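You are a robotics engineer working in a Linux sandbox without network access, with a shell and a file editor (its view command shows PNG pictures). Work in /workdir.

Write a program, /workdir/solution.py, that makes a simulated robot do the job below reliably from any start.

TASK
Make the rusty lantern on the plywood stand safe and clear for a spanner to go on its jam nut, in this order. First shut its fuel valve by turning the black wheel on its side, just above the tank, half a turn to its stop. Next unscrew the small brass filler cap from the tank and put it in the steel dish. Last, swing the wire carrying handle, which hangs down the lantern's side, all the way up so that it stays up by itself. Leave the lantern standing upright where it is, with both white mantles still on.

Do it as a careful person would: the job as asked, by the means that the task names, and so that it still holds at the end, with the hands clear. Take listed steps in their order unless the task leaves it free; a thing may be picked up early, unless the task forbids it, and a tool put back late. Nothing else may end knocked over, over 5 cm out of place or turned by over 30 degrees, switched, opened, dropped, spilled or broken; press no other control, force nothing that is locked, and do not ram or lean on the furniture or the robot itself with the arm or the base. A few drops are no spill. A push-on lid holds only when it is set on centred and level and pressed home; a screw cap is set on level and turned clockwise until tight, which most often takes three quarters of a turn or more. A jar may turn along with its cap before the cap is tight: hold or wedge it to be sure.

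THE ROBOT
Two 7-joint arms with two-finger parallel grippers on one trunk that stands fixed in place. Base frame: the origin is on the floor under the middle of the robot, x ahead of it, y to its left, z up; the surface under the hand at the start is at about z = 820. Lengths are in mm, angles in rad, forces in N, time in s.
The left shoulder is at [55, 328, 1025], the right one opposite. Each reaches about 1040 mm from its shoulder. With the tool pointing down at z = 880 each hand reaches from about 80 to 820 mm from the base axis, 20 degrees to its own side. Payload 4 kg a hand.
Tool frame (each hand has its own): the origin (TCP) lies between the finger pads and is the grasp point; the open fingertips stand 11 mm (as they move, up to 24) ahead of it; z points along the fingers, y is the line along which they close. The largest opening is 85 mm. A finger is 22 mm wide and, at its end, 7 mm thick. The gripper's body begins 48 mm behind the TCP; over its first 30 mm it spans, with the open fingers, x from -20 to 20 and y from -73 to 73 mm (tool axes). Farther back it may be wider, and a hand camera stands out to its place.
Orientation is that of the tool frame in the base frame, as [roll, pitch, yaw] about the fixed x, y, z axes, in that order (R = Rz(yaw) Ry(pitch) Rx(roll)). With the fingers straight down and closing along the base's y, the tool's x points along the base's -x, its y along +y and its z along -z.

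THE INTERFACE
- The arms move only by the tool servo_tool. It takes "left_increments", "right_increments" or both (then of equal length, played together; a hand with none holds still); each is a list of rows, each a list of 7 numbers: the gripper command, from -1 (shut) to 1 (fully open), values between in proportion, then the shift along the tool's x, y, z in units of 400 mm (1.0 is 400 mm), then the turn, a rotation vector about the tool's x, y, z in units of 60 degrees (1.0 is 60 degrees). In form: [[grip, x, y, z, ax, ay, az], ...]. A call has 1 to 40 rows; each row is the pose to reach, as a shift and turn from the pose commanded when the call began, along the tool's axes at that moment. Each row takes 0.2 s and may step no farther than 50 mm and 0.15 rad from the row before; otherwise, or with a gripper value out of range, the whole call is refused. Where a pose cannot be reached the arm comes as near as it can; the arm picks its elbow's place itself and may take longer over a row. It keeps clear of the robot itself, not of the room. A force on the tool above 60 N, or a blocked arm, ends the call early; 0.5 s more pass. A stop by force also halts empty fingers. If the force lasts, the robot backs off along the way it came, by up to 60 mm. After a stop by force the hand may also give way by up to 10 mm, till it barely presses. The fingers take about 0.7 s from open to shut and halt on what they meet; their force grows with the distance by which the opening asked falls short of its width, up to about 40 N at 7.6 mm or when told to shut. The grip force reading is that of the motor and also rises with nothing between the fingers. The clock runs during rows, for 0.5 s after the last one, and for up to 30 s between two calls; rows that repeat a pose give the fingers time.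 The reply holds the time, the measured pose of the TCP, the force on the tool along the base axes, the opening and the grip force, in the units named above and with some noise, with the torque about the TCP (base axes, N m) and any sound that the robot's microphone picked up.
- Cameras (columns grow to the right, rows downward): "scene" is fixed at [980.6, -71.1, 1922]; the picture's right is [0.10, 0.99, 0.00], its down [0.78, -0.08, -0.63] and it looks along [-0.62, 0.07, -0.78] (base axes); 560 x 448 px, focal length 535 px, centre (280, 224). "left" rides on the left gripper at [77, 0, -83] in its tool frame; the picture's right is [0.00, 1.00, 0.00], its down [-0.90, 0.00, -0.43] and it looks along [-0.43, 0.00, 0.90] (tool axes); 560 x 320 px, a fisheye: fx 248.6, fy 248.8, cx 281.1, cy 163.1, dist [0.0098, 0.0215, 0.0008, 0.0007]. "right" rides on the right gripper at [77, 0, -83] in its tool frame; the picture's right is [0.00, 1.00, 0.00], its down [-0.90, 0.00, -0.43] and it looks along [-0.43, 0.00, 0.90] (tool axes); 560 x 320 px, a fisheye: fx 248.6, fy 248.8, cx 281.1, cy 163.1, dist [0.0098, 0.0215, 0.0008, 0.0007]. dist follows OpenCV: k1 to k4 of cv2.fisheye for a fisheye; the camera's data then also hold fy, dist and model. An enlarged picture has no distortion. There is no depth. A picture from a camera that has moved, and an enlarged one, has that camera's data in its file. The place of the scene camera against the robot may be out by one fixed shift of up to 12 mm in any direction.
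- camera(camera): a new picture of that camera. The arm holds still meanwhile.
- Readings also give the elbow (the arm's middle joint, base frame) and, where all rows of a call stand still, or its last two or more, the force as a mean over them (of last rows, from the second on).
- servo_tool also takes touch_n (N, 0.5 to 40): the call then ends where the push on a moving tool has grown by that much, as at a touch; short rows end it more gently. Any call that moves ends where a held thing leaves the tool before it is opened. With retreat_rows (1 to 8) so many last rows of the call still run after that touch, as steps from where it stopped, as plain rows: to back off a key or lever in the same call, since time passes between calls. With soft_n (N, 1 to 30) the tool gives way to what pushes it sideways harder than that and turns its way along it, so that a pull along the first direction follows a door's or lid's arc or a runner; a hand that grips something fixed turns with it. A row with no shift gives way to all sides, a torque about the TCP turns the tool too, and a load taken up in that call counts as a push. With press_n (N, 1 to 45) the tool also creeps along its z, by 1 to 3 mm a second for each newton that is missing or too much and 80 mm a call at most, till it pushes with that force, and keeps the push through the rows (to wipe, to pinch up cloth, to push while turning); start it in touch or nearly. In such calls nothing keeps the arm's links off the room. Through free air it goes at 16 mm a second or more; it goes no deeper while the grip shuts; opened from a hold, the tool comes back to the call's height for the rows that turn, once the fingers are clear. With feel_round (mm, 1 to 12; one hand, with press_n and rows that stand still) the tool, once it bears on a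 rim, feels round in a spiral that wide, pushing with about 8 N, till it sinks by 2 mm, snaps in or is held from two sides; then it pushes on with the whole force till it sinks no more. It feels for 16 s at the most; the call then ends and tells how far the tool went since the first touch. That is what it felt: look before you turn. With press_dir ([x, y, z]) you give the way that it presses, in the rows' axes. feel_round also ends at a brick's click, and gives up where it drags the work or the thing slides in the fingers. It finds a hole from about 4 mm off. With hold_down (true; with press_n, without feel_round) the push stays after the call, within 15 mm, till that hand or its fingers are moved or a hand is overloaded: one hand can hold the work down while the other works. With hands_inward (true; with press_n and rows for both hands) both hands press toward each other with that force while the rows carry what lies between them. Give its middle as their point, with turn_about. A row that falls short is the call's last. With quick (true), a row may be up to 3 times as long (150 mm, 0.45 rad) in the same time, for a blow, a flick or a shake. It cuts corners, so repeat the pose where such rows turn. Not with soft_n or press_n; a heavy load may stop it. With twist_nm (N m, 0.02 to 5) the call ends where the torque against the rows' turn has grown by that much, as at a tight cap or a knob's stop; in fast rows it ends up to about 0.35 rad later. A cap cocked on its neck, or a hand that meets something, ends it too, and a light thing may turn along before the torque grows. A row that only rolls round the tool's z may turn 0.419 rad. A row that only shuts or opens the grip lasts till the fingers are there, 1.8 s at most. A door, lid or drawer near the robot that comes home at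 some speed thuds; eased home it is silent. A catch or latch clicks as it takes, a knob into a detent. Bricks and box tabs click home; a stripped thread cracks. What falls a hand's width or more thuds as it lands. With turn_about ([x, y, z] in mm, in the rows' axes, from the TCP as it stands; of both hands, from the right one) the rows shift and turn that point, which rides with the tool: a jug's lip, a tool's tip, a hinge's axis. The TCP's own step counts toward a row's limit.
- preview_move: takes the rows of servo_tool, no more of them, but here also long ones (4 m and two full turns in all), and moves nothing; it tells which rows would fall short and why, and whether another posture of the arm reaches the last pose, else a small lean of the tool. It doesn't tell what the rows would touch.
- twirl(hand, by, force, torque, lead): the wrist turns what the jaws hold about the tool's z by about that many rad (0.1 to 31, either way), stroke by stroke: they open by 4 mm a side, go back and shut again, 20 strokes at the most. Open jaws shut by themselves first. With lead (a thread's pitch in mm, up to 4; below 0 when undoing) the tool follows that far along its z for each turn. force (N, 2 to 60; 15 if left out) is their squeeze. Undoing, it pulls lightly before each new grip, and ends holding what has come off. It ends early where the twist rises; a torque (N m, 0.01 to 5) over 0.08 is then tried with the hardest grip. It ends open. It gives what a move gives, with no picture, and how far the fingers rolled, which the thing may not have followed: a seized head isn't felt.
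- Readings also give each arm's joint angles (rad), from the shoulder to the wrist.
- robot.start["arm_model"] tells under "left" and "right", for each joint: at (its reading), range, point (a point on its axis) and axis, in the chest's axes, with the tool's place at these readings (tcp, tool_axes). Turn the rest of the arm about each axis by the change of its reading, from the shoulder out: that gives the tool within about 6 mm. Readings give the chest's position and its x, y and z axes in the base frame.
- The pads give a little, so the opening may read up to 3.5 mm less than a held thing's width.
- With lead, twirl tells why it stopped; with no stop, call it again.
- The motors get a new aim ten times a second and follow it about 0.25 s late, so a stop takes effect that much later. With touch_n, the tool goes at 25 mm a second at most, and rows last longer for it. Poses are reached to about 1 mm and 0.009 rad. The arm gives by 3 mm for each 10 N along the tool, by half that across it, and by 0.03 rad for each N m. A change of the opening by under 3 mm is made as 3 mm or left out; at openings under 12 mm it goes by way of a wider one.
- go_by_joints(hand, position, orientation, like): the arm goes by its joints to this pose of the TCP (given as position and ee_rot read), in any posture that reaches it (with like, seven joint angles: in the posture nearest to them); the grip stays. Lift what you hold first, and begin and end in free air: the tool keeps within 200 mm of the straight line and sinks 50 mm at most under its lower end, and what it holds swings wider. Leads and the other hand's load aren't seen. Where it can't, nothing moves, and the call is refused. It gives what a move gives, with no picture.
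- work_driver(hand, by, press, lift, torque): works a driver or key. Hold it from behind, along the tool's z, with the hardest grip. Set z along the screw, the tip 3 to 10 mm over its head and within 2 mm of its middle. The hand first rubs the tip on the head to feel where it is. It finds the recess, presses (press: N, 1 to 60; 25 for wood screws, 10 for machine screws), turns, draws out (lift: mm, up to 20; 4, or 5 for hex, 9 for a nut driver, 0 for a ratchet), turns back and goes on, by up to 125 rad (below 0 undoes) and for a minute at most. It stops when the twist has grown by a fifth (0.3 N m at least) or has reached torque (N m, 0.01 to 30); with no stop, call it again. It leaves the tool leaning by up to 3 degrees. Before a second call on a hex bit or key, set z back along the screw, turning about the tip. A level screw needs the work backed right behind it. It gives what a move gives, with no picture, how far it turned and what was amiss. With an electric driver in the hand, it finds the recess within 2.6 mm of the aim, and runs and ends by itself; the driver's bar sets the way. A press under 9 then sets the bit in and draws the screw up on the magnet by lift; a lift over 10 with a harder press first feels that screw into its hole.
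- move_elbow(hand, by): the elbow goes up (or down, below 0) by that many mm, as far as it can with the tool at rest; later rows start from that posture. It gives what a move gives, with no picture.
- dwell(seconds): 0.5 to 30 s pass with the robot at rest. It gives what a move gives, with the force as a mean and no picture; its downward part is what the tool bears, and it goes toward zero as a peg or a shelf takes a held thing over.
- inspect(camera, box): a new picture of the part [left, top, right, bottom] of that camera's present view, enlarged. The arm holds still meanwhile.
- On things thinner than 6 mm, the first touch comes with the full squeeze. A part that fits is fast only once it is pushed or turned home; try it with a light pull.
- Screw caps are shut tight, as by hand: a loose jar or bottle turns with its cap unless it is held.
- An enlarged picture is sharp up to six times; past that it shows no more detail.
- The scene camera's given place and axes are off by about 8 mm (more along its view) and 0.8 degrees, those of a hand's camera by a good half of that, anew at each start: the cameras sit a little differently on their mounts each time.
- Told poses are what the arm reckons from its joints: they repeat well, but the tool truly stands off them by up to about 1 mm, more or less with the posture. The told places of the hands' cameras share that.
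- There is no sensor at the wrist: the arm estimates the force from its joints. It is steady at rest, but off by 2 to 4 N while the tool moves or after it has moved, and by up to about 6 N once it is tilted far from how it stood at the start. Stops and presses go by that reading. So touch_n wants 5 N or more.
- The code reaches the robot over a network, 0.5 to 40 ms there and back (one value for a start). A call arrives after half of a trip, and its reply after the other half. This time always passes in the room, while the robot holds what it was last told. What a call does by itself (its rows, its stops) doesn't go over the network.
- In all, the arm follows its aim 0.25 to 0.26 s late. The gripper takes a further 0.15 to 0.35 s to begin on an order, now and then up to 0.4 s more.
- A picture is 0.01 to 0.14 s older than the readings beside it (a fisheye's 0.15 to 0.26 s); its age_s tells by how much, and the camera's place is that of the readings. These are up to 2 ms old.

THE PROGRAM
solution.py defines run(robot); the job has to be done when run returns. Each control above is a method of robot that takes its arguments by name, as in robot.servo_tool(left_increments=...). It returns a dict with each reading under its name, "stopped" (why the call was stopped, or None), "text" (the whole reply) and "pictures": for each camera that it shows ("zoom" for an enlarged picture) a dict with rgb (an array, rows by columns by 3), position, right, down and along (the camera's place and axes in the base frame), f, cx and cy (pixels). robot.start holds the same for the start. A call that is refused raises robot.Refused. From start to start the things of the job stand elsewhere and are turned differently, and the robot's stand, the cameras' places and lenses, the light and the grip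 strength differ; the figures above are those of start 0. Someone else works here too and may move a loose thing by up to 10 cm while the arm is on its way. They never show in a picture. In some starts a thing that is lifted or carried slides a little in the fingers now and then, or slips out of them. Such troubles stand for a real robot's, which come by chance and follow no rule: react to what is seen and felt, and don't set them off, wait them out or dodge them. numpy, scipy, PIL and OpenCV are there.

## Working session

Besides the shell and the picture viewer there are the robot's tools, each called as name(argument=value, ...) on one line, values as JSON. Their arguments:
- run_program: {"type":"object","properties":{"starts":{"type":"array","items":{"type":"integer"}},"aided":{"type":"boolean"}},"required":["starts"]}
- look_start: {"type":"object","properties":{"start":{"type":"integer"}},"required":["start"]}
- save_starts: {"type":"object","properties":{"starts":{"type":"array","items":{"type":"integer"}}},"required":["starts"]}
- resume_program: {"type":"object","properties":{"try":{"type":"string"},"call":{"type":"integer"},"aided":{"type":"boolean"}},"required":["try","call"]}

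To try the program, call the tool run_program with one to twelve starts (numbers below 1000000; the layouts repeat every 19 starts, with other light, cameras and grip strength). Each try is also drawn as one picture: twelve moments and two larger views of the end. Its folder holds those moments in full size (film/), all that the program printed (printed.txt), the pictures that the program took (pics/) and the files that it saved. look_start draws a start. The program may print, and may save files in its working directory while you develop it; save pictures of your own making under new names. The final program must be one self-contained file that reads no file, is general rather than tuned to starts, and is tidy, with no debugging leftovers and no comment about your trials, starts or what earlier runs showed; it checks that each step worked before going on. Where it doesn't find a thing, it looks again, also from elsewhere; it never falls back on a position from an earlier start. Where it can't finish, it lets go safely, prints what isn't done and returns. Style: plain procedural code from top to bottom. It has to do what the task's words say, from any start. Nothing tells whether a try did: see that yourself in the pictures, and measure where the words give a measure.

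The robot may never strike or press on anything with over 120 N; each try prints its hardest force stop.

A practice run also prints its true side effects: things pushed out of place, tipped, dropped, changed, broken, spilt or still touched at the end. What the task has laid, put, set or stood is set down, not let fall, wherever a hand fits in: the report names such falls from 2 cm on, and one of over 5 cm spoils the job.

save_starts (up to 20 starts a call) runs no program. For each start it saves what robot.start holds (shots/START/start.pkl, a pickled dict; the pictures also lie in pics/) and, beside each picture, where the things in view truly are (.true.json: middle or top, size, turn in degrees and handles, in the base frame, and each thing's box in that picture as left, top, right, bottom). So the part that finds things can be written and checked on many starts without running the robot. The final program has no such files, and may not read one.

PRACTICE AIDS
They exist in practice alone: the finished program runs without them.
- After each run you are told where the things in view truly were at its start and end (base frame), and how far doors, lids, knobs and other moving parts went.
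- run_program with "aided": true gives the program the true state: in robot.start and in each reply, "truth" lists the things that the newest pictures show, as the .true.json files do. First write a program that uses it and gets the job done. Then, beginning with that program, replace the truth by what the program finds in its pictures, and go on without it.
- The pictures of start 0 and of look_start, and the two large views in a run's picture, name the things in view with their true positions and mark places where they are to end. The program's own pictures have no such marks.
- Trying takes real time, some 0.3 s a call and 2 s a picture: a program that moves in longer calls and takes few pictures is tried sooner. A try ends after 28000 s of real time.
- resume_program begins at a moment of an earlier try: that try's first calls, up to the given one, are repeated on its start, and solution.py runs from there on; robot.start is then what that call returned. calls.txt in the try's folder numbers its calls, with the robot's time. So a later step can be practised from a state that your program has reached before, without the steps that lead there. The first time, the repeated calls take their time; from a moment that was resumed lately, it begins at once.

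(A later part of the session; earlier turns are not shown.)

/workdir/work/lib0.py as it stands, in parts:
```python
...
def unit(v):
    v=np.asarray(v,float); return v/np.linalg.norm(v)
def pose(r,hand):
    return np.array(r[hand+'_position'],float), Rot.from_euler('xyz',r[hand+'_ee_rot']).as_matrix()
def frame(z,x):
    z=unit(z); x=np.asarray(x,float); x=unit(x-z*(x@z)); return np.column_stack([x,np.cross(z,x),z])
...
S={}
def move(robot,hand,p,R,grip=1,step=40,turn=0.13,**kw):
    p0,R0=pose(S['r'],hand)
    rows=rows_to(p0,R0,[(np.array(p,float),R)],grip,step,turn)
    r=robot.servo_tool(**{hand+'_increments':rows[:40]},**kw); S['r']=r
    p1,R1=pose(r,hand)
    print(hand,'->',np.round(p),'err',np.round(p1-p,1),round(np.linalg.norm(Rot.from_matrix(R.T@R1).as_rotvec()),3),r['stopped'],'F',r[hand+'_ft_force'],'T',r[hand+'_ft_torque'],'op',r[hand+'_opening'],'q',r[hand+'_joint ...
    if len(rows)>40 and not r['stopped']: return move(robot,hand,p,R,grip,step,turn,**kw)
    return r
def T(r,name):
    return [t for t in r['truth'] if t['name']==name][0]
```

run_program(starts=[0], aided=true)

```text
start 0: the program ran to its end; ended at 6 s after 9 calls; force stops 0; side effects: none; picture: runs/002_start0/film.png
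truly, at the start (base frame, mm): fuel valve wheel middle [604.0, 74.0, 989.0], turned to 180.0 degrees (shut 0.0, open 180.0); pressure lantern middle [590.0, 150.0, 1052.0], turned -90.0 degrees; parts dish top [300.0, -294.0, 834.0], turned 110.0 degrees; lantern bail middle [620.0, 108.0, 1003.0], turned to -0.0 degrees (shut 0.0, open 160.0); lantern mantle middle [601.0, 174.0, 1089.0], turned -90.0 degrees; filler cap middle [513.0, 147.0, 968.0], turned -90.0 degrees; looped generator tube middle [580.0, 146.0, 1069.0], turned -90.0 degrees; steel parts dish middle [300.0, -294.0, 841.0], turned 110.0 degrees; lantern mantle middle [601.0, 131.0, 1088.0], turned -90.0 degrees; generator jam nut middle [592.0, 144.0, 1023.0], turned to 0.0 degrees (shut 0.0, open 1440.0); pump plunger middle [480.0, -250.0, 830.0], slid to 0.0 (shut 0.0, open 90.0); lighter trigger middle [524.0, -259.0, 829.0], slid to -0.0 (shut 0.0, open 9.0); brass hand pump middle [480.0, -180.0, 830.0], turned 90.0 degrees; long gas lighter middle [536.0, -283.0, 829.0], turned -90.0 degrees; hard foam pad middle [630.0, 372.0, 840.0], turned -90.0 degrees; wire brush middle [400.0, -570.0, 840.0], turned -82.0 degrees
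truly, at the end (base frame, mm): fuel valve wheel middle [604.0, 74.0, 989.0], turned to 180.0 degrees (shut 0.0, open 180.0); pressure lantern middle [590.0, 150.0, 1052.0], turned -90.0 degrees; parts dish top [300.0, -294.0, 834.0], turned 110.0 degrees; lantern bail middle [620.0, 108.0, 1003.0], turned to -0.0 degrees (shut 0.0, open 160.0); filler cap middle [513.0, 147.0, 968.0], turned -90.0 degrees; pump plunger middle [480.0, -250.0, 830.0], slid to 0.0 (shut 0.0, open 90.0); looped generator tube middle [580.0, 146.0, 1069.0], turned -90.0 degrees; lighter trigger middle [524.0, -259.0, 829.0], slid to -0.0 (shut 0.0, open 9.0); lantern mantle middle [601.0, 174.0, 1089.0], turned -90.0 degrees; brass hand pump middle [480.0, -180.0, 830.0], turned 90.0 degrees; generator jam nut middle [592.0, 144.0, 1023.0], turned to 0.0 degrees (shut 0.0, open 1440.0); long gas lighter middle [536.0, -283.0, 829.0], turned -90.0 degrees; left mantle holder middle [601.0, 172.0, 1112.0], turned to 0.0 degrees (shut 0.0, open 8.0); lantern mantle middle [601.0, 131.0, 1088.0], turned -90.0 degrees; right mantle holder middle [601.0, 129.0, 1112.0], turned to -0.0 degrees (shut 0.0, open 8.0); steel parts dish middle [300.0, -294.0, 841.0], turned 110.0 degrees
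truly, parts that move: fuel valve wheel turns from 0 (shut) to 180 (open) degrees: 180 at the start, 180 to 180 on the way, 180 at the end; lantern bail turns from 0 (shut) to 160 (open) degrees: -0 at the start, -0 to -0 on the way, -0 at the end; generator jam nut turns from 0 (shut) to 1440 (open) degrees: 0 at the start, 0 to 0 on the way, 0 at the end; pump plunger slides from 0 (shut) to 90 (open) mm: 0 at the start, 0 to 0 on the way, 0 at the end; lighter trigger slides from 0 (shut) to 9 (open) mm: -0 at the start, -0 to -0 on the way, -0 at the end; left mantle holder turns from 0 (shut) to 8 (open) degrees: 0 at the start, 0 to 0 on the way, 0 at the end; right mantle holder turns from 0 (shut) to 8 (open) degrees: -0 at the start, -0 to -0 on the way, -0 at the end
e_rot', 'left_ft_force', 'left_ft_torque', 'left_opening', 'left_grip_force', 'left_joint angles', 'left_elbow', 'right_position', 'right_ee_rot', 'right_ft_force', 'right_ft_torque', 'right_opening', 'right_grip_force', 'right_joint angles', 'right_elbow', 'chest position', 'chest axes', 'truth', 'pictures', 'arm_model'])
2.99 times; it has an f, cx and cy of its own
dict_keys(['stopped', 'text', '2.99 times; it has an f, cx and cy of its own', 'truth', 'pictures']) {'position': array([ 980.6,  -71.1, 1922. ]), 'right': array([0.1047, 0.9945, 0.    ]), 'down': array([ 0.7757, -0.0817, -0.6258]), 'along': array([-0.6224,  0.0655, -0.78  ]), 'f': 1598.0, 'cx': -48.5, 'cy': -197.1, 'age_s': 0.101, 'rgb': (448, 560, 3)}
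right hand would fall short: row 7, 8, 9, 10, 11, 12, 13, 14, 15, 16 (row 7: joint 6, 7 at its end (1 is at the shoulder); short by 21.0 mm and 0.122 rad; another posture of the arm reaches the last pose)
right -> [ 604. -110. 1000.] err [-144.  -140.2   79.9] 1.266 None F [1.8, -0.8, 0.8] T [0.08, 0.17, 0.15] op 85.3 q [-2.763, -0.641, -2.079, 1.3, -0.806, 2.053, -3.063] elb [292.1, -222.1, 1359.0]
time_s: 2.1
left_position: [373.5, 335.4, 1129.4]
left_ee_rot: [-3.142, 0.0, -3.141]
left_ft_force: [1.8, 0.5, -0.6]
left_ft_torque: [-0.01, 0.34, 0.09]
left_opening: 85.3
left_grip_force: 0.1
left_joint angles: [-1.861, -0.255, -1.456, 1.567, -0.255, 1.604, -2.74]
left_elbow: [80.9, 218.9, 1430.0]
right_position: [460.0, -250.2, 1079.9]
right_ee_rot: [2.801, -0.506, 2.739]
right_ft_force: [1.8, -0.8, 0.8]
right_ft_torque: [0.08, 0.17, 0.15]
right_opening: 85.3
right_grip_force: 0.1
right_joint angles: [-2.763, -0.641, -2.079, 1.3, -0.806, 2.053, -3.063]
right_elbow: [292.1, -222.1, 1359.0]
right hand out of reach, approached as far as the arm can: row 7 (row 7: joint 6, 7 at its end (1 is at the shoulder); short by 21.0 mm and 0.122 rad)
right joints allow a turn about the tool's z of: [0.0, -6.283]
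chest position: [0.1, 0.2, 1025.1]
chest axes: [[1.0, 0.0, 0.0], [0.0, 1.0, 0.0], [0.0, 0.0, 1.0]]
dict_keys([])
{'position': array([ 422.3, -265. , 1185. ]), 'right': array([0.5169, 0.8043, 0.2931]), 'down': array([ 0.8517, -0.5177, -0.0815]), 'along': array([ 0.0862,  0.2918, -0.9527]), 'f': 772.4, 'cx': 283.9, 'cy': 435.6, 'age_s': 0.251, 'rgb': (560, 560, 3)}
left -> [ 340.  190. 1020.] err [11.4 49.9 38.3] 1.015 None F [0.1, -1.6, -0.2] T [0.36, 0.17, 0.37] op 85.3 q [-2.36, -0.525, -0.965, 2.529, -1.047, 1.911, -3.063] elb [206.9, 172.0, 1385.9]
```

```bash
cd /workdir && ls -R runs/002_start0 && cat runs/002_start0/calls.txt | cut -c1-200
```

```text
runs/002_start0:
calls.txt
film
film.png
pics
printed.txt
solution.py

runs/002_start0/film:
00_0s.png
01_0s.png
02_6s.png
03_6s.png
04_6s.png
05_6s.png
06_6s.png
07_6s.png
08_6s.png
09_6s.png
10_6s.png
11_6s.png

runs/002_start0/pics:
000_left.json
000_left.png
000_right.json
000_right.png
000_scene.json
000_scene.png
001_zoom.json
001_zoom.png
004_right.json
004_right.png
005_zoom.json
005_zoom.png
008_left.json
008_left.png
009_zoom.json
009_zoom.png
010_scene.json
010_scene.png
1 0.1 s inspect
2 0.1 s preview_move
3 2.1 s servo_tool
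4 2.1 s camera
5 2.1 s inspect
6 5.9 s servo_tool
7 5.9 s camera
8 6.0 s inspect
9 6.0 s camera
```

View /workdir/runs/002_start0/film.png

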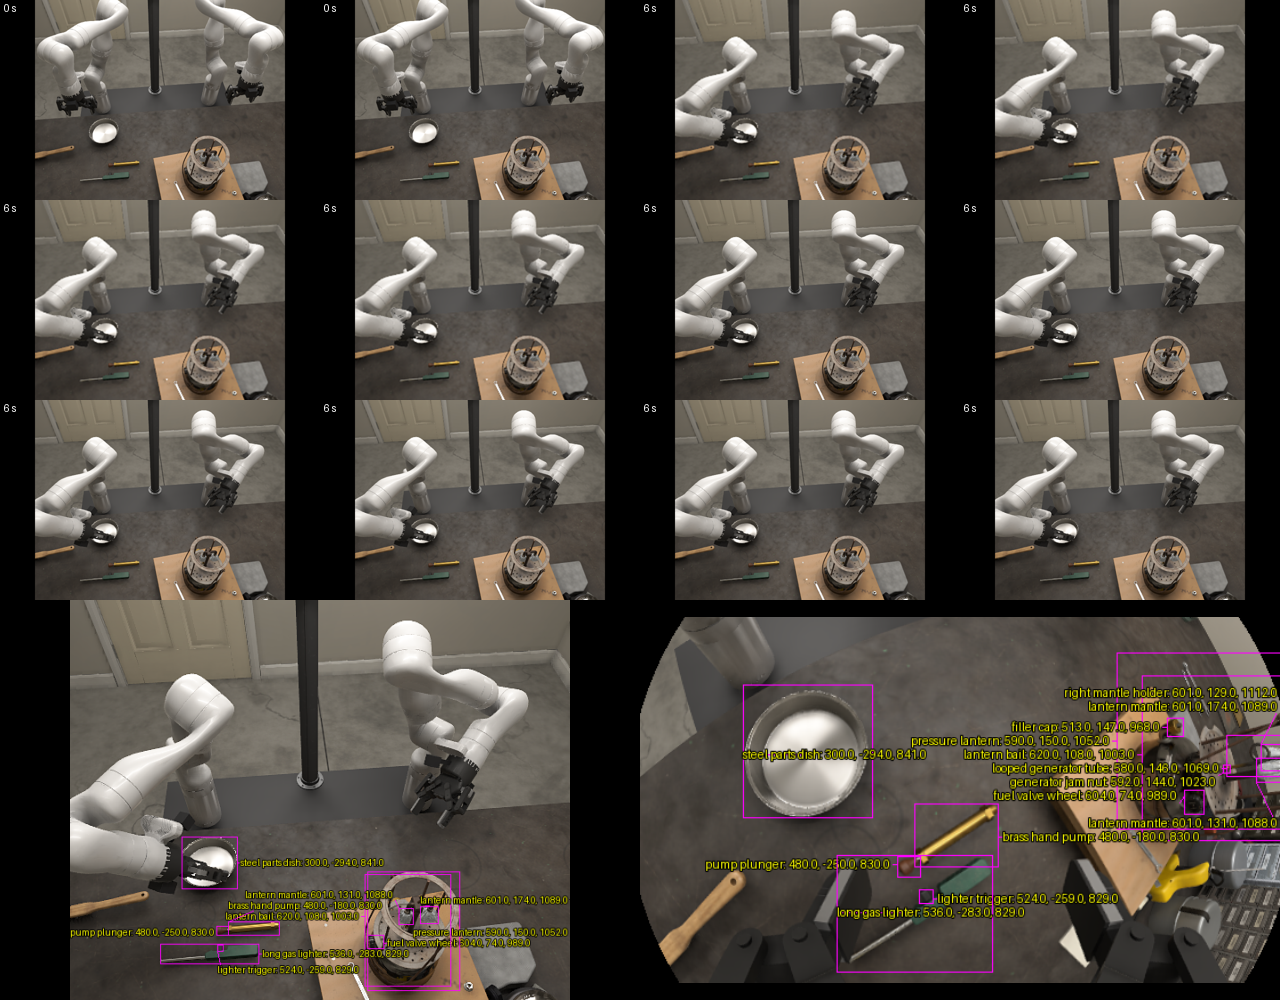

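```bash
cd /workdir && cat > work/kin.py <<'E'
def arm(start,hand):
    m=start['arm_model'][hand]
    A=np.array(start['chest axes'],float).T; c=np.array(start['chest position'],float)
    return dict(at=np.array(m['at']),lim=np.array(m['range']),pt=np.array(m['point'])@A.T+c,
                ax=np.array([unit(A@a) for a in m['axis']]),tcp=A@np.array(m['tcp'])+c,R=Rot.from_matrix(A@np.array(m['tool_axes']).T).as_matrix())
def rotm(a,t):
    K=np.array([[0,-a[2],a[1]],[a[2],0,-a[0]],[-a[1],a[0],0]])
    return np.eye(3)+np.sin(t)*K+(1-np.cos(t))*K@K
def fk(M,q):
    R=np.eye(3);t=np.zeros(3);P=[];X=[]
    for i in range(7):
        P.append(R@M['pt'][i]+t);X.append(R@M['ax'][i])
        Ri=rotm(M['ax'][i],q[i]-M['at'][i])
        t=t+R@(M['pt'][i]-Ri@M['pt'][i]);R=R@Ri
    return R@M['tcp']+t,R@M['R'],np.array(P),np.array(X)
def ik(M,p,R,q,margin=0.05,it=100):
    q=np.array(q,float);lo=M['lim'][:,0]+margin;hi=M['lim'][:,1]-margin
    for k in range(it):
        pc,Rc,P,X=fk(M,q)
        e=np.r_[(p-pc)/300,Rot.from_matrix(R@Rc.T).as_rotvec()]
        if np.linalg.norm(e)<1e-3: return q,True
        J=np.vstack([np.cross(X,pc-P).T/300,X.T])
        free=np.ones(7)
        for _ in range(3):
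            Jf=J*free
            dq=Jf.T@np.linalg.solve(Jf@Jf.T+1e-3*np.eye(6),e)
            bad=((q<=lo)&(dq<0))|((q>=hi)&(dq>0))
            if not bad.any(): break
            free[bad]=0
        q=np.clip(q+dq*min(1,0.4/max(np.abs(dq).max(),1e-9)),lo,hi)
    return q,False
E
cat > work/t1.py <<'E'
exec(open('work/lib0.py').read());exec(open('work/kin.py').read())
import pickle
np.set_printoptions(precision=2,suppress=True,linewidth=200)
st=pickle.load(open('shots/0/start.pkl','rb'))
MR=arm(st,'right');ML=arm(st,'left')
print(fk(MR,[-2.763, -0.641, -2.079, 1.3, -0.806, 2.053, -3.063])[:3])
print(fk(MR,np.zeros(7))); print(fk(ML,np.zeros(7)))
rng=np.random.default_rng(0)
def sols(M,p,R,n=40):
    out=[]
    for k in range(n):
        q,ok=ik(M,np.array(p,float),R,M['at'] if k==0 else rng.uniform(M['lim'][:,0],M['lim'][:,1]))
        if ok: out.append(q)
    out.sort(key=lambda q:np.abs(q-M['at'])[:6].sum())
    for q in out[:6]: print(q,fk(M,q)[2][3])
C=np.array([600,150,0.])
sols(MR,C+[4,-260,1000],frame([0,1,-0.1],[0,0,1]));print()
sols(ML,C+[-260,40,1020],frame([1,-0.2,-0.3],[0,0,1]))
E
python3 work/t1.py
```

```text
(array([ 460.33, -250.03, 1079.66]), array([[-0.8 ,  0.52, -0.29],
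       [ 0.34,  0.8 ,  0.49],
       [ 0.48,  0.29, -0.82]]), array([[  60.1 , -329.8 ,  896.7 ],
       [  58.08, -324.78, 1025.1 ],
       [ 172.69, -272.32, 1193.73],
       [ 292.62, -221.28, 1358.94],
       [ 464.2 , -338.51, 1341.9 ],
       [ 550.01, -400.3 , 1334.94],
       [ 501.46, -318.91, 1196.83]]))
(array([  60.15, -328.56, 2069.75]), array([[-1.,  0., -0.],
       [-0., -1.,  0.],
       [-0.,  0.,  1.]]), array([[  60.1 , -329.8 ,  896.7 ],
       [  60.12, -335.21, 1025.1 ],
       [  60.07, -341.59, 1235.53],
       [  60.1 , -335.17, 1445.87],
       [  60.06, -328.85, 1654.28],
       [  60.05, -328.7 , 1760.25],
       [  60.07, -328.54, 1927.75]]), array([[ 0.,  0.,  1.],
       [-0.,  1.,  0.],
       [ 0.,  0., -1.],
       [-0.,  1., -0.],
       [-0., -0., -1.],
       [-0.,  1., -0.],
       [ 0., -0., -1.]]))
(array([  59.92,  328.91, 2069.64]), array([[-1., -0., -0.],
       [ 0., -1., -0.],
       [-0., -0.,  1.]]), array([[  60.1 ,  330.2 ,  896.7 ],
       [  60.15,  335.61, 1025.1 ],
       [  60.06,  341.95, 1235.54],
       [  60.07,  335.62, 1445.84],
       [  60.01,  329.26, 1654.22],
       [  60.03,  329.03, 1760.14],
       [  59.96,  328.89, 1927.54]]), array([[ 0.,  0., -1.],
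       [-0.,  1.,  0.],
       [-0.,  0.,  1.],
       [-0.,  1., -0.],
       [-0., -0.,  1.],
       [ 0.,  1.,  0.],
       [-0., -0.,  1.]]))
[-0.66  1.26 -1.06  1.44 -0.6   0.99  2.04] [ 368.66 -582.62 1159.4 ]
[-0.62  1.19 -0.92  1.44 -0.75  1.06  2.14] [ 371.9  -561.53 1187.06]
[-0.74  1.53 -1.49  1.44  0.01  0.87  1.59] [ 363.73 -620.42 1049.16]
[ 0.1   0.99  0.46  1.48 -1.63  1.89  2.45] [ 413.21 -302.06 1252.36]
[ 0.17  1.02  0.59  1.48 -1.71  1.98  2.44] [ 417.48 -276.64 1240.9 ]
[-0.6   1.16 -0.87  1.44  2.35 -1.08 -0.98] [ 373.16 -552.99 1196.35]
```

```bash
cd /workdir && cat >> work/kin.py <<'E'
CAMP=np.array([77,0,-83.]);CAMA=np.array([-0.431,0,0.902]);CAMD=np.array([-0.902,0,-0.431])
def cam_pose(eye,target,up=(0,0,1)):
    a=unit(np.array(target,float)-eye); d=unit(-np.array(up,float)+a*(np.array(up)@a)); r=np.cross(d,a)
    R=np.column_stack([r,d,a])@np.column_stack([[0,1,0],unit(CAMD),unit(CAMA)]).T
    return np.array(eye,float)-R@CAMP,R
def best_q(M,p,R,q0,n=25):
    rng=np.random.default_rng(0);best=None
    for k in range(n):
        q,ok=ik(M,np.array(p,float),R,q0 if k==0 else np.clip(q0+rng.normal(0,1.2,7),M['lim'][:,0],M['lim'][:,1]),0.15)
        if ok:
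            c=(np.abs(q-q0)*[1,1,1,1,.5,.5,.2]).sum()+max(0,1200-fk(M,q)[2][3][2])/50
            if best is None or c<best[0]: best=(c,q)
    return None if best is None else best[1]
def goj(robot,hand,p,R,q=None):
    M=arm(robot.start,hand)
    if q is None: q=best_q(M,p,R,np.array(S['r'][hand+'_joint angles']))
    print('goj',hand,np.round(p),None if q is None else np.round(q,2))
    try:
        r=robot.go_by_joints(hand=hand,position=[float(v) for v in p],orientation=[float(v) for v in Rot.from_matrix(R).as_euler('xyz')],**({} if q is None else dict(like=[float(v) for v in q])))
    except robot.Refused as e:
        print('refused',e); return None
    S['r']=r; print('   ',r['time_s'],r['stopped'],r[hand+'_position'],r[hand+'_joint angles'],r[hand+'_elbow'])
    return r
def project(pic,P):
    d=np.atleast_2d(P)-pic['position']
    x,y,z=d@pic['right'],d@pic['down'],d@pic['along']
    if pic.get('model')=='fisheye':
        rr=np.hypot(x,y)+1e-9;t=np.arctan2(rr,z);k=pic['dist']
        td=t*(1+k[0]*t**2+k[1]*t**4+k[2]*t**6+k[3]*t**8)
        return np.column_stack([pic['cx']+pic['f']*td*x/rr,pic['cy']+pic['fy']*td*y/rr])
    return np.column_stack([pic['cx']+pic['f']*x/z,pic['cy']+pic['f']*y/z])
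def zoom(robot,hand,pic,P,half):
    u,v=project(pic,np.array(P,float))[0]
    H,W=pic['rgb'].shape[:2]
    u=np.clip(u,half,W-half);v=np.clip(v,half,H-half)
    return robot.inspect(camera=hand,box=[int(u-half),int(v-half),int(u+half),int(v+half)])['pictures']['zoom']
E
cat work/lib0.py work/kin.py > solution.py; cat >> solution.py <<'E'
def run(robot):
    S['r']=robot.start
    C=np.array([600,150,0.])
    for hand,eye,tg,zs in [('right',[0,-330,1090],[0,0,1040],[([0,0,1040],130),([4,-76,989],45)]),
                        ('right',[-220,-240,1120],[0,0,1040],[([0,0,1040],130),([-60,-40,980],60)]),
                        ('right',[140,-300,1100],[0,0,1040],[([0,0,1040],130),([36,-69,940],60)]),
                        ('left',[-230,110,1200],[-20,0,1040],[([0,0,1040],130),([-87,0,968],45)]),
                        ('left',[-60,300,1100],[-20,0,1040],[([0,0,1040],130),([-87,0,968],45)]),
                        ]:
        p,R=cam_pose(C+eye,C+tg)
        r=goj(robot,hand,p,R)
        if r is None: continue
        pic=robot.camera(camera=hand)['pictures'][hand]
        for P,h in zs: zoom(robot,hand,pic,C+P,h)
E
```

```text
(no output)
```

run_program(starts=[0], aided=true)

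```text
start 0: the program ran to its end; ended at 5 s after 5 calls; force stops 0; side effects: none; picture: runs/003_start0/film.png
truly, at the start (base frame, mm): fuel valve wheel middle [604.0, 74.0, 989.0], turned to 180.0 degrees (shut 0.0, open 180.0); pressure lantern middle [590.0, 150.0, 1052.0], turned -90.0 degrees; parts dish top [300.0, -294.0, 834.0], turned 110.0 degrees; lantern bail middle [620.0, 108.0, 1003.0], turned to -0.0 degrees (shut 0.0, open 160.0); lantern mantle middle [601.0, 174.0, 1089.0], turned -90.0 degrees; filler cap middle [513.0, 147.0, 968.0], turned -90.0 degrees; looped generator tube middle [580.0, 146.0, 1069.0], turned -90.0 degrees; steel parts dish middle [300.0, -294.0, 841.0], turned 110.0 degrees; lantern mantle middle [601.0, 131.0, 1088.0], turned -90.0 degrees; generator jam nut middle [592.0, 144.0, 1023.0], turned to 0.0 degrees (shut 0.0, open 1440.0); pump plunger middle [480.0, -250.0, 830.0], slid to 0.0 (shut 0.0, open 90.0); lighter trigger middle [524.0, -259.0, 829.0], slid to -0.0 (shut 0.0, open 9.0); brass hand pump middle [480.0, -180.0, 830.0], turned 90.0 degrees; long gas lighter middle [536.0, -283.0, 829.0], turned -90.0 degrees; hard foam pad middle [630.0, 372.0, 840.0], turned -90.0 degrees; wire brush middle [400.0, -570.0, 840.0], turned -82.0 degrees
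truly, at the end (base frame, mm): fuel valve wheel middle [604.0, 74.0, 989.0], turned to 180.0 degrees (shut 0.0, open 180.0); pressure lantern middle [590.0, 150.0, 1052.0], turned -90.0 degrees; parts dish top [300.0, -294.0, 834.0], turned 110.0 degrees; lantern bail middle [620.0, 108.0, 1003.0], turned to -0.0 degrees (shut 0.0, open 160.0); lantern mantle middle [601.0, 174.0, 1089.0], turned -90.0 degrees; filler cap middle [513.0, 147.0, 968.0], turned -90.0 degrees; looped generator tube middle [580.0, 146.0, 1069.0], turned -90.0 degrees; steel parts dish middle [300.0, -294.0, 841.0], turned 110.0 degrees; lantern mantle middle [601.0, 131.0, 1088.0], turned -90.0 degrees; generator jam nut middle [592.0, 144.0, 1023.0], turned to 0.0 degrees (shut 0.0, open 1440.0); pump plunger middle [480.0, -250.0, 830.0], slid to 0.0 (shut 0.0, open 90.0); lighter trigger middle [524.0, -259.0, 829.0], slid to -0.0 (shut 0.0, open 9.0); brass hand pump middle [480.0, -180.0, 830.0], turned 90.0 degrees; long gas lighter middle [536.0, -283.0, 829.0], turned -90.0 degrees; hard foam pad middle [630.0, 372.0, 840.0], turned -90.0 degrees; wire brush middle [400.0, -570.0, 840.0], turned -82.0 degrees
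truly, parts that move: fuel valve wheel turns from 0 (shut) to 180 (open) degrees: 180 at the start, 180 to 180 on the way, 180 at the end; lantern bail turns from 0 (shut) to 160 (open) degrees: -0 at the start, -0 to -0 on the way, -0 at the end; generator jam nut turns from 0 (shut) to 1440 (open) degrees: 0 at the start, 0 to 0 on the way, 0 at the end; pump plunger slides from 0 (shut) to 90 (open) mm: 0 at the start, 0 to 0 on the way, 0 at the end; lighter trigger slides from 0 (shut) to 9 (open) mm: -0 at the start, -0 to -0 on the way, -0 at the end
goj right [ 600.  -78. 1040.] [-0.26  1.13 -0.32  1.47  1.67 -1.64 -0.59]
refused it found no way there; nothing moved
goj right [ 445.  -19. 1061.] None
refused it found no way there; nothing moved
goj right [ 698.  -59. 1048.] None
refused it found no way there; nothing moved
goj left [ 433.  227. 1112.] None
refused it found no way there; nothing moved
goj left [ 553.  351. 1046.] [-0.75  1.1  -0.25  1.43  1.95 -1.89 -0.68]
refused it found no way there; nothing moved
```

```bash
cd /workdir && cat work/lib0.py work/kin.py > solution.py; cat >> solution.py <<'E'
def run(robot):
    S['r']=robot.start
    C=np.array([600,150,0.])
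    for hand,p,z,x,zs in [('right',[0,-260,1120],[0,1,-0.1],[0,0,1],[([0,0,1040],130),([4,-76,989],45)]),
                        ('right',[4,-180,1000],[0,1,0],[0,0,1],[([0,0,990],130),([4,-76,989],45)]),
                        ('right',[-150,-170,1080],[.6,.8,-0.1],[0,0,1],[([0,0,1040],130),([-60,-40,980],60)]),
                        ('left',[-170,110,1120],[.8,-.5,-.6],[0,0,1],[([0,0,1040],130),([-87,0,968],45)]),
                        ('left',[-60,200,1050],[.2,-1,-.1],[0,0,1],[([0,0,1040],130),([-87,0,968],45)]),
                        ]:
        p=C+p;R=frame(z,x)
        r=goj(robot,hand,p,R)
        if r is None: continue
        pic=robot.camera(camera=hand)['pictures'][hand]
        for P,h in zs: zoom(robot,hand,pic,C+P,h)
E
```

```text
(no output)
```

run_program(starts=[0], aided=true)

```text
start 0: the program ran to its end; ended at 41 s after 20 calls; force stops 0; side effects: none; picture: runs/004_start0/film.png
truly, at the start (base frame, mm): fuel valve wheel middle [604.0, 74.0, 989.0], turned to 180.0 degrees (shut 0.0, open 180.0); pressure lantern middle [590.0, 150.0, 1052.0], turned -90.0 degrees; parts dish top [300.0, -294.0, 834.0], turned 110.0 degrees; lantern bail middle [620.0, 108.0, 1003.0], turned to -0.0 degrees (shut 0.0, open 160.0); lantern mantle middle [601.0, 174.0, 1089.0], turned -90.0 degrees; filler cap middle [513.0, 147.0, 968.0], turned -90.0 degrees; looped generator tube middle [580.0, 146.0, 1069.0], turned -90.0 degrees; steel parts dish middle [300.0, -294.0, 841.0], turned 110.0 degrees; lantern mantle middle [601.0, 131.0, 1088.0], turned -90.0 degrees; generator jam nut middle [592.0, 144.0, 1023.0], turned to 0.0 degrees (shut 0.0, open 1440.0); pump plunger middle [480.0, -250.0, 830.0],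 slid to 0.0 (shut 0.0, open 90.0); lighter trigger middle [524.0, -259.0, 829.0], slid to -0.0 (shut 0.0, open 9.0); brass hand pump middle [480.0, -180.0, 830.0], turned 90.0 degrees; long gas lighter middle [536.0, -283.0, 829.0], turned -90.0 degrees; hard foam pad middle [630.0, 372.0, 840.0], turned -90.0 degrees; wire brush middle [400.0, -570.0, 840.0], turned -82.0 degrees
truly, at the end (base frame, mm): fuel valve wheel middle [604.0, 74.0, 989.0], turned to 180.0 degrees (shut 0.0, open 180.0); pressure lantern middle [590.0, 150.0, 1052.0], turned -90.0 degrees; parts dish top [300.0, -294.0, 834.0], turned 110.0 degrees; lantern bail middle [620.0, 108.0, 1003.0], turned to -0.0 degrees (shut 0.0, open 160.0); lantern mantle middle [601.0, 174.0, 1089.0], turned -90.0 degrees; left mantle holder middle [601.0, 172.0, 1112.0], turned to 0.0 degrees (shut 0.0, open 8.0); looped generator tube middle [580.0, 146.0, 1069.0], turned -90.0 degrees; lantern mantle middle [601.0, 131.0, 1088.0], turned -90.0 degrees; filler cap middle [513.0, 147.0, 968.0], turned -90.0 degrees; right mantle holder middle [601.0, 129.0, 1112.0], turned to -0.0 degrees (shut 0.0, open 8.0); generator jam nut middle [592.0, 144.0, 1023.0], turned to 0.0 degrees (shut 0.0, open 1440.0); hard foam pad middle [630.0, 372.0, 840.0], turned -90.0 degrees; hood nut middle [681.0, 278.0, 890.0], turned -90.0 degrees; stove knob middle [700.0, 329.0, 878.0], turned -69.0 degrees; lantern hood middle [761.0, 400.0, 881.0], turned -49.0 degrees; plywood work stand middle [600.0, 131.0, 852.0], turned -84.0 degrees
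truly, parts that move: fuel valve wheel turns from 0 (shut) to 180 (open) degrees: 180 at the start, 180 to 180 on the way, 180 at the end; lantern bail turns from 0 (shut) to 160 (open) degrees: -0 at the start, -0 to -0 on the way, -0 at the end; generator jam nut turns from 0 (shut) to 1440 (open) degrees: 0 at the start, 0 to 0 on the way, 0 at the end; pump plunger slides from 0 (shut) to 90 (open) mm: 0 at the start, 0 to 0 on the way, 0 at the end; lighter trigger slides from 0 (shut) to 9 (open) mm: -0 at the start, -0 to -0 on the way, -0 at the end; cable tie tail turns from 0 (shut) to -80 (open) degrees: -0 at the start, -0 to -0 on the way, -0 at the end; right mantle holder turns from 0 (shut) to 8 (open) degrees: -0 at the start, -0 to -0 on the way, -0 at the end; left mantle holder turns from 0 (shut) to 8 (open) degrees: 0 at the start, 0 to 0 on the way, 0 at the end
goj right [ 600. -110. 1120.] [-0.68  1.05 -1.11  1.4  -0.67  1.07  1.86]
    14.2 None [599.8, -109.7, 1120.1] [-0.686, 1.056, -1.121, 1.403, -0.663, 1.056, 1.854] [336.0, -567.1, 1236.9]
goj right [ 604.  -30. 1000.] [-0.37  1.13 -0.66  1.48 -1.15  1.14  2.4 ]
    17.0 None [604.1, -30.0, 999.9] [-0.382, 1.14, -0.675, 1.471, -1.134, 1.136, 2.391] [410.9, -478.0, 1203.9]
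goj right [ 450.  -20. 1080.] None
    25.1 None [451.7, -19.7, 1080.9] [-0.595, 0.958, -1.463, 2.531, -0.002, -0.932, 0.958] [336.0, -530.0, 1271.9]
goj left [ 430.  260. 1120.] [-2.16  0.54 -2.25  2.31 -0.26  0.31  0.8 ]
    36.6 None [429.8, 259.7, 1119.9] [-2.147, 0.552, -2.255, 2.306, -0.201, 0.304, 0.738] [-71.0, 502.9, 1386.0]
goj left [ 540.  350. 1050.] [-1.21  1.18 -1.13  1.52 -0.48  1.23  1.94]
    41.3 None [540.1, 349.9, 1049.6] [-1.21, 1.18, -1.136, 1.52, -0.476, 1.223, 1.941] [188.2, 694.9, 1189.8]
```

```bash
cd /workdir && ls runs/004_start0/pics/*.png && cat > work/mont.py <<'E'
import sys,cv2,numpy as np,glob,os
out=sys.argv[1];cols=int(sys.argv[2]);sc=float(sys.argv[3]);fs=sys.argv[4:]
ims=[cv2.imread(f) for f in fs]
ims=[cv2.resize(i,None,fx=sc,fy=sc,interpolation=cv2.INTER_AREA if sc<1 else cv2.INTER_CUBIC) for i in ims]
H=max(i.shape[0] for i in ims);W=max(i.shape[1] for i in ims)
o=np.zeros((H*((len(ims)+cols-1)//cols),W*cols,3),np.uint8)
for k,(i,f) in enumerate(zip(ims,fs)):
    cv2.putText(i,os.path.basename(f)[:-4],(3,14),0,0.45,(0,255,255),1)
    o[k//cols*H:k//cols*H+i.shape[0],k%cols*W:k%cols*W+i.shape[1]]=i
cv2.imwrite(out,o)
E
python3 work/mont.py work/m.png 3 1 $(ls runs/004_start0/pics/*zoom.png | head -6);python3 work/mont.py work/m2.png 2 1 $(ls runs/004_start0/pics/*zoom.png | tail -4)
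```

```text
runs/004_start0/pics/000_left.png
runs/004_start0/pics/000_right.png
runs/004_start0/pics/000_scene.png
runs/004_start0/pics/003_right.png
runs/004_start0/pics/004_zoom.png
runs/004_start0/pics/005_zoom.png
runs/004_start0/pics/007_right.png
runs/004_start0/pics/008_zoom.png
runs/004_start0/pics/009_zoom.png
runs/004_start0/pics/012_right.png
runs/004_start0/pics/013_zoom.png
runs/004_start0/pics/014_zoom.png
runs/004_start0/pics/017_left.png
runs/004_start0/pics/018_zoom.png
runs/004_start0/pics/019_zoom.png
runs/004_start0/pics/021_left.png
runs/004_start0/pics/022_zoom.png
runs/004_start0/pics/023_zoom.png
```

View /workdir/work/m.png

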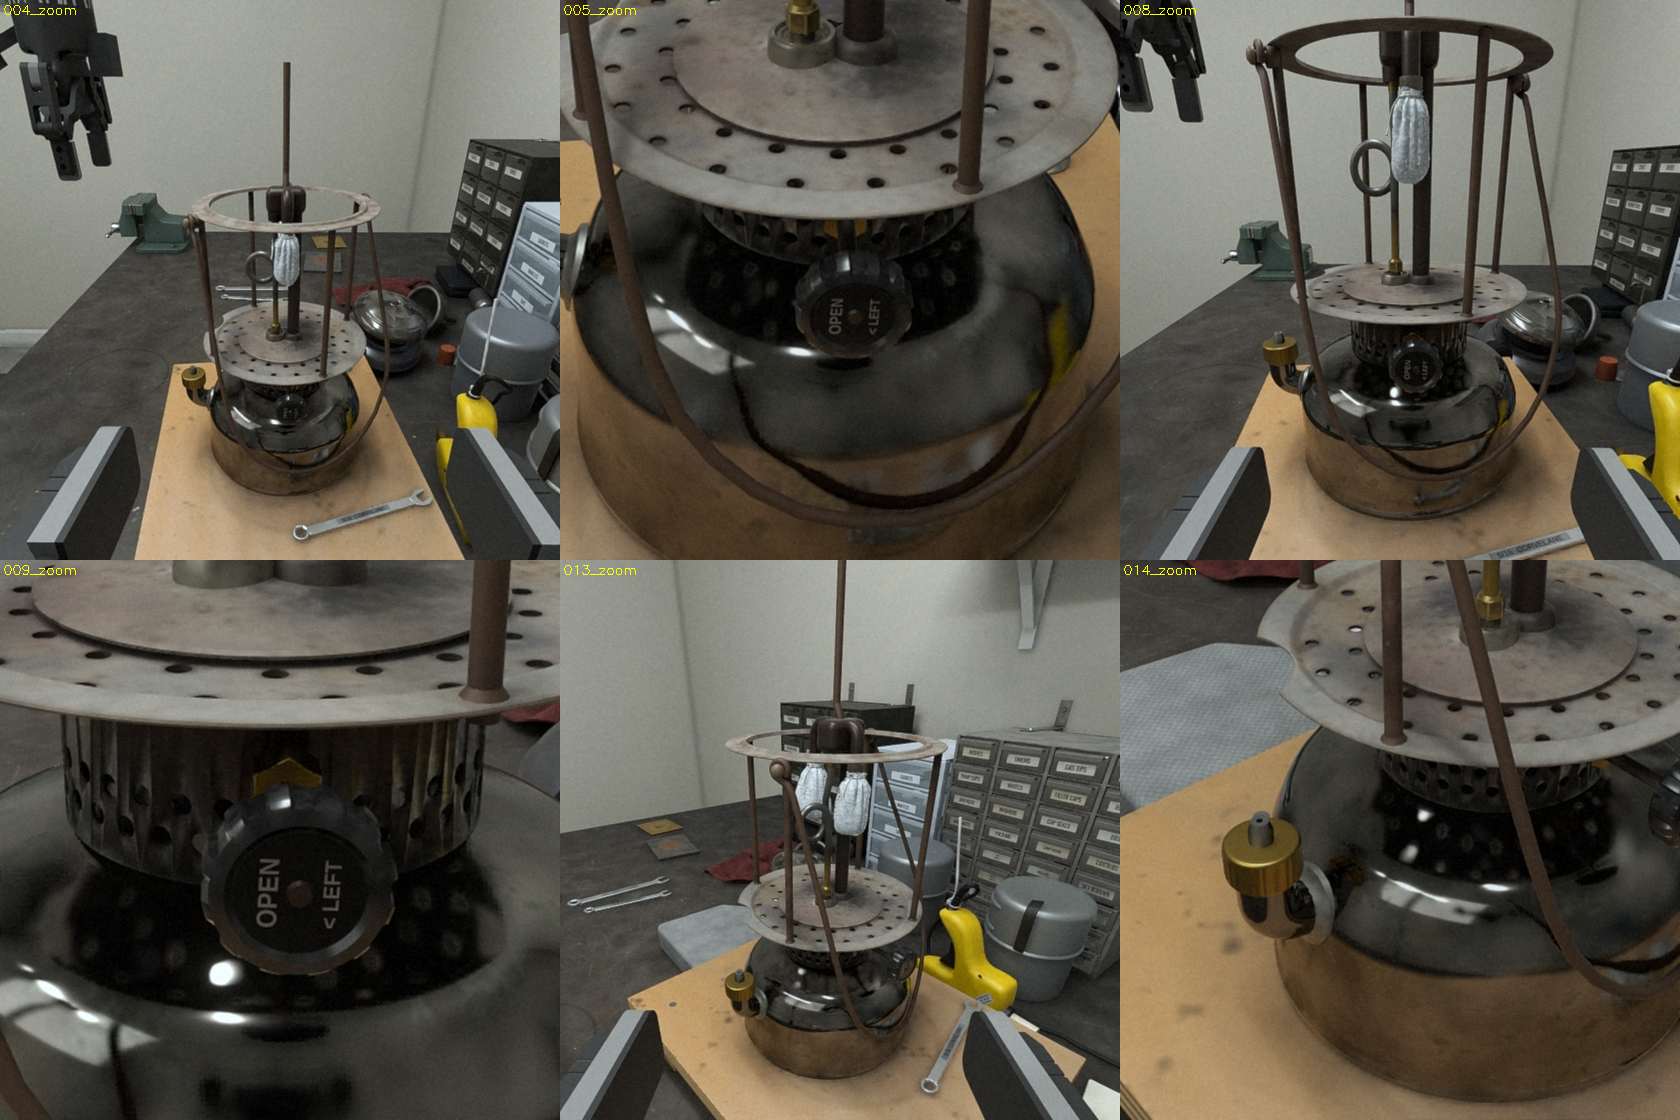

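View /workdir/work/m2.png

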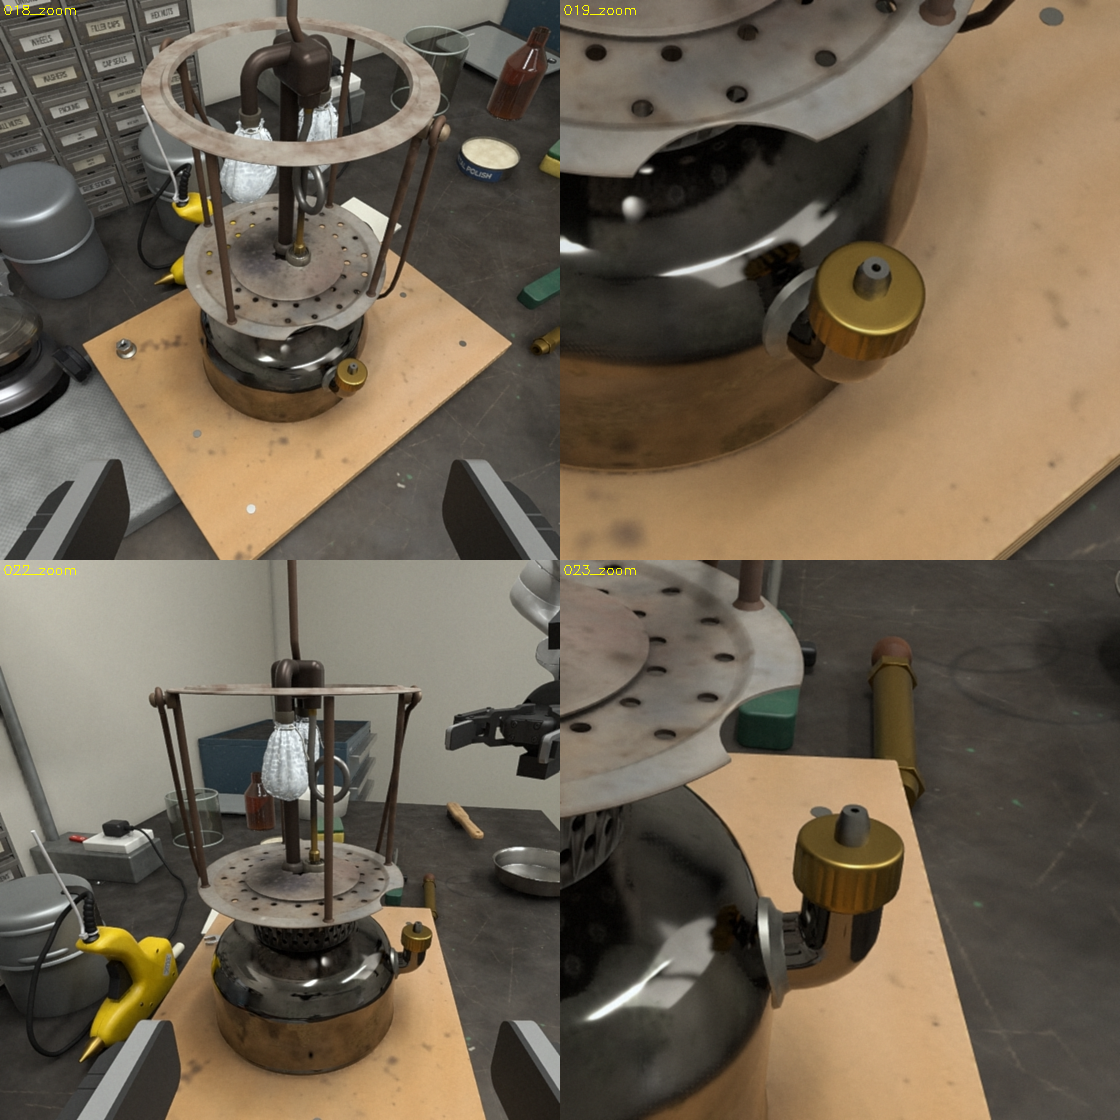

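```bash
cd /workdir && cat > work/io.py <<'E'
import json,cv2
def load(f):
    d=json.load(open(f+'.json'))
    for k in ('position','right','down','along','dist'):
        if k in d: d[k]=np.array(d[k],float)
    d['rgb']=cv2.imread(f+'.png')[:,:,::-1].copy()
    return d
def ray(pic,u,v):
    return unit(pic['along']+pic['right']*(u-pic['cx'])/pic['f']+pic['down']*(v-pic['cy'])/pic['f'])
def tri(obs):
    A=np.zeros((3,3));b=np.zeros(3)
    for pic,u,v in obs:
        d=ray(pic,u,v);N=np.eye(3)-np.outer(d,d);A+=N;b+=N@pic['position']
    P=np.linalg.solve(A,b)
    return P,[round(float(np.linalg.norm(np.cross(P-pic['position'],ray(pic,u,v)))),1) for pic,u,v in obs]
E
cat > work/t2.py <<'E'
exec(open('work/lib0.py').read());exec(open('work/kin.py').read());exec(open('work/io.py').read())
np.set_printoptions(precision=1,suppress=True,linewidth=200)
P={n:load(f'runs/004_start0/pics/{n:03d}_zoom') for n in (4,5,8,9,13,14,18,19,22,23)}
print(P[4])
C=np.array([600,150,0])
for nm,o in dict(nip=[(4,192,367),(8,154,332),(14,140,257),(19,316,267),(23,293,249)],ear=[(4,190,224),(8,134,51),(13,219,209),(18,441,131)],
  rod=[(4,287,63)],).items():
    if len(o)>1:
        p,e=tri([(P[n],u,v) for n,u,v in o]);print(nm,p-C,e)
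E
python3 work/t2.py | tail -5
cat work/lib0.py work/kin.py > solution.py; cat >> solution.py <<'E'
def show(r,hand):
    print('  t',r['time_s'],'stop',r['stopped'],'F',r[hand+'_ft_force'],'T',r[hand+'_ft_torque'],'op',r[hand+'_opening'],'gf',r[hand+'_grip_force'])
def tr(robot,cam='scene'):
    r=robot.camera(camera=cam)
    for t in r['truth']:
        if t['name'] in('fuel valve wheel','pressure lantern','filler cap','lantern bail'): print('    ',t['name'],t['centre'],t.get('now'),t.get('yaw'),t.get('tilt'))
def g(op): return op/42.5-1
def run(robot):
    S['r']=robot.start
    w=T(robot.start,'fuel valve wheel')
    W=np.array(w['centre']);a=-unit(w['axis'])
    R0=frame(a,[0,0,1])
    def Rr(t): return R0@Rot.from_rotvec([0,0,np.radians(t)]).as_matrix()
    goj(robot,'right',W-a*110,R0,np.array([-0.37,1.13,-0.66,1.48,1.99,-1.14,-0.74]))
    move(robot,'right',W-a*70,Rr(-95),g(42))
    tr(robot,'right')
    move(robot,'right',W-a*16,Rr(-95),g(42),step=10,touch_n=8)
    tr(robot,'right')
    r=robot.servo_tool(right_increments=[[-1,0,0,0,0,0,0]]*2);S['r']=r;show(r,'right')
    tr(robot,'right')
    for t in list(range(-75,76,25))+[80,85,90,95]:
        r=move(robot,'right',W-a*16,Rr(t),-1,turn=0.08,twist_nm=0.4)
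        if t%50==0 or t>70: tr(robot,'right')
        if r['stopped']: print(r['text']);break
    r=robot.servo_tool(right_increments=[[g(42),0,0,0,0,0,0]]*2);S['r']=r;show(r,'right')
    p,R=pose(r,'right')
    move(robot,'right',p-a*70,R,g(42))
    tr(robot,'right')
E
```

```text
        [ 42,  44,  44],
        [ 43,  47,  44],
        [ 39,  42,  40]]], shape=(560, 560, 3), dtype=uint8)}
nip [-88.3  -6.  973.5] [3.0, 0.8, 2.3, 2.6, 3.0]
ear [ -66.8  -42.6 1120.7] [3.0, 2.2, 2.8, 3.7]
```

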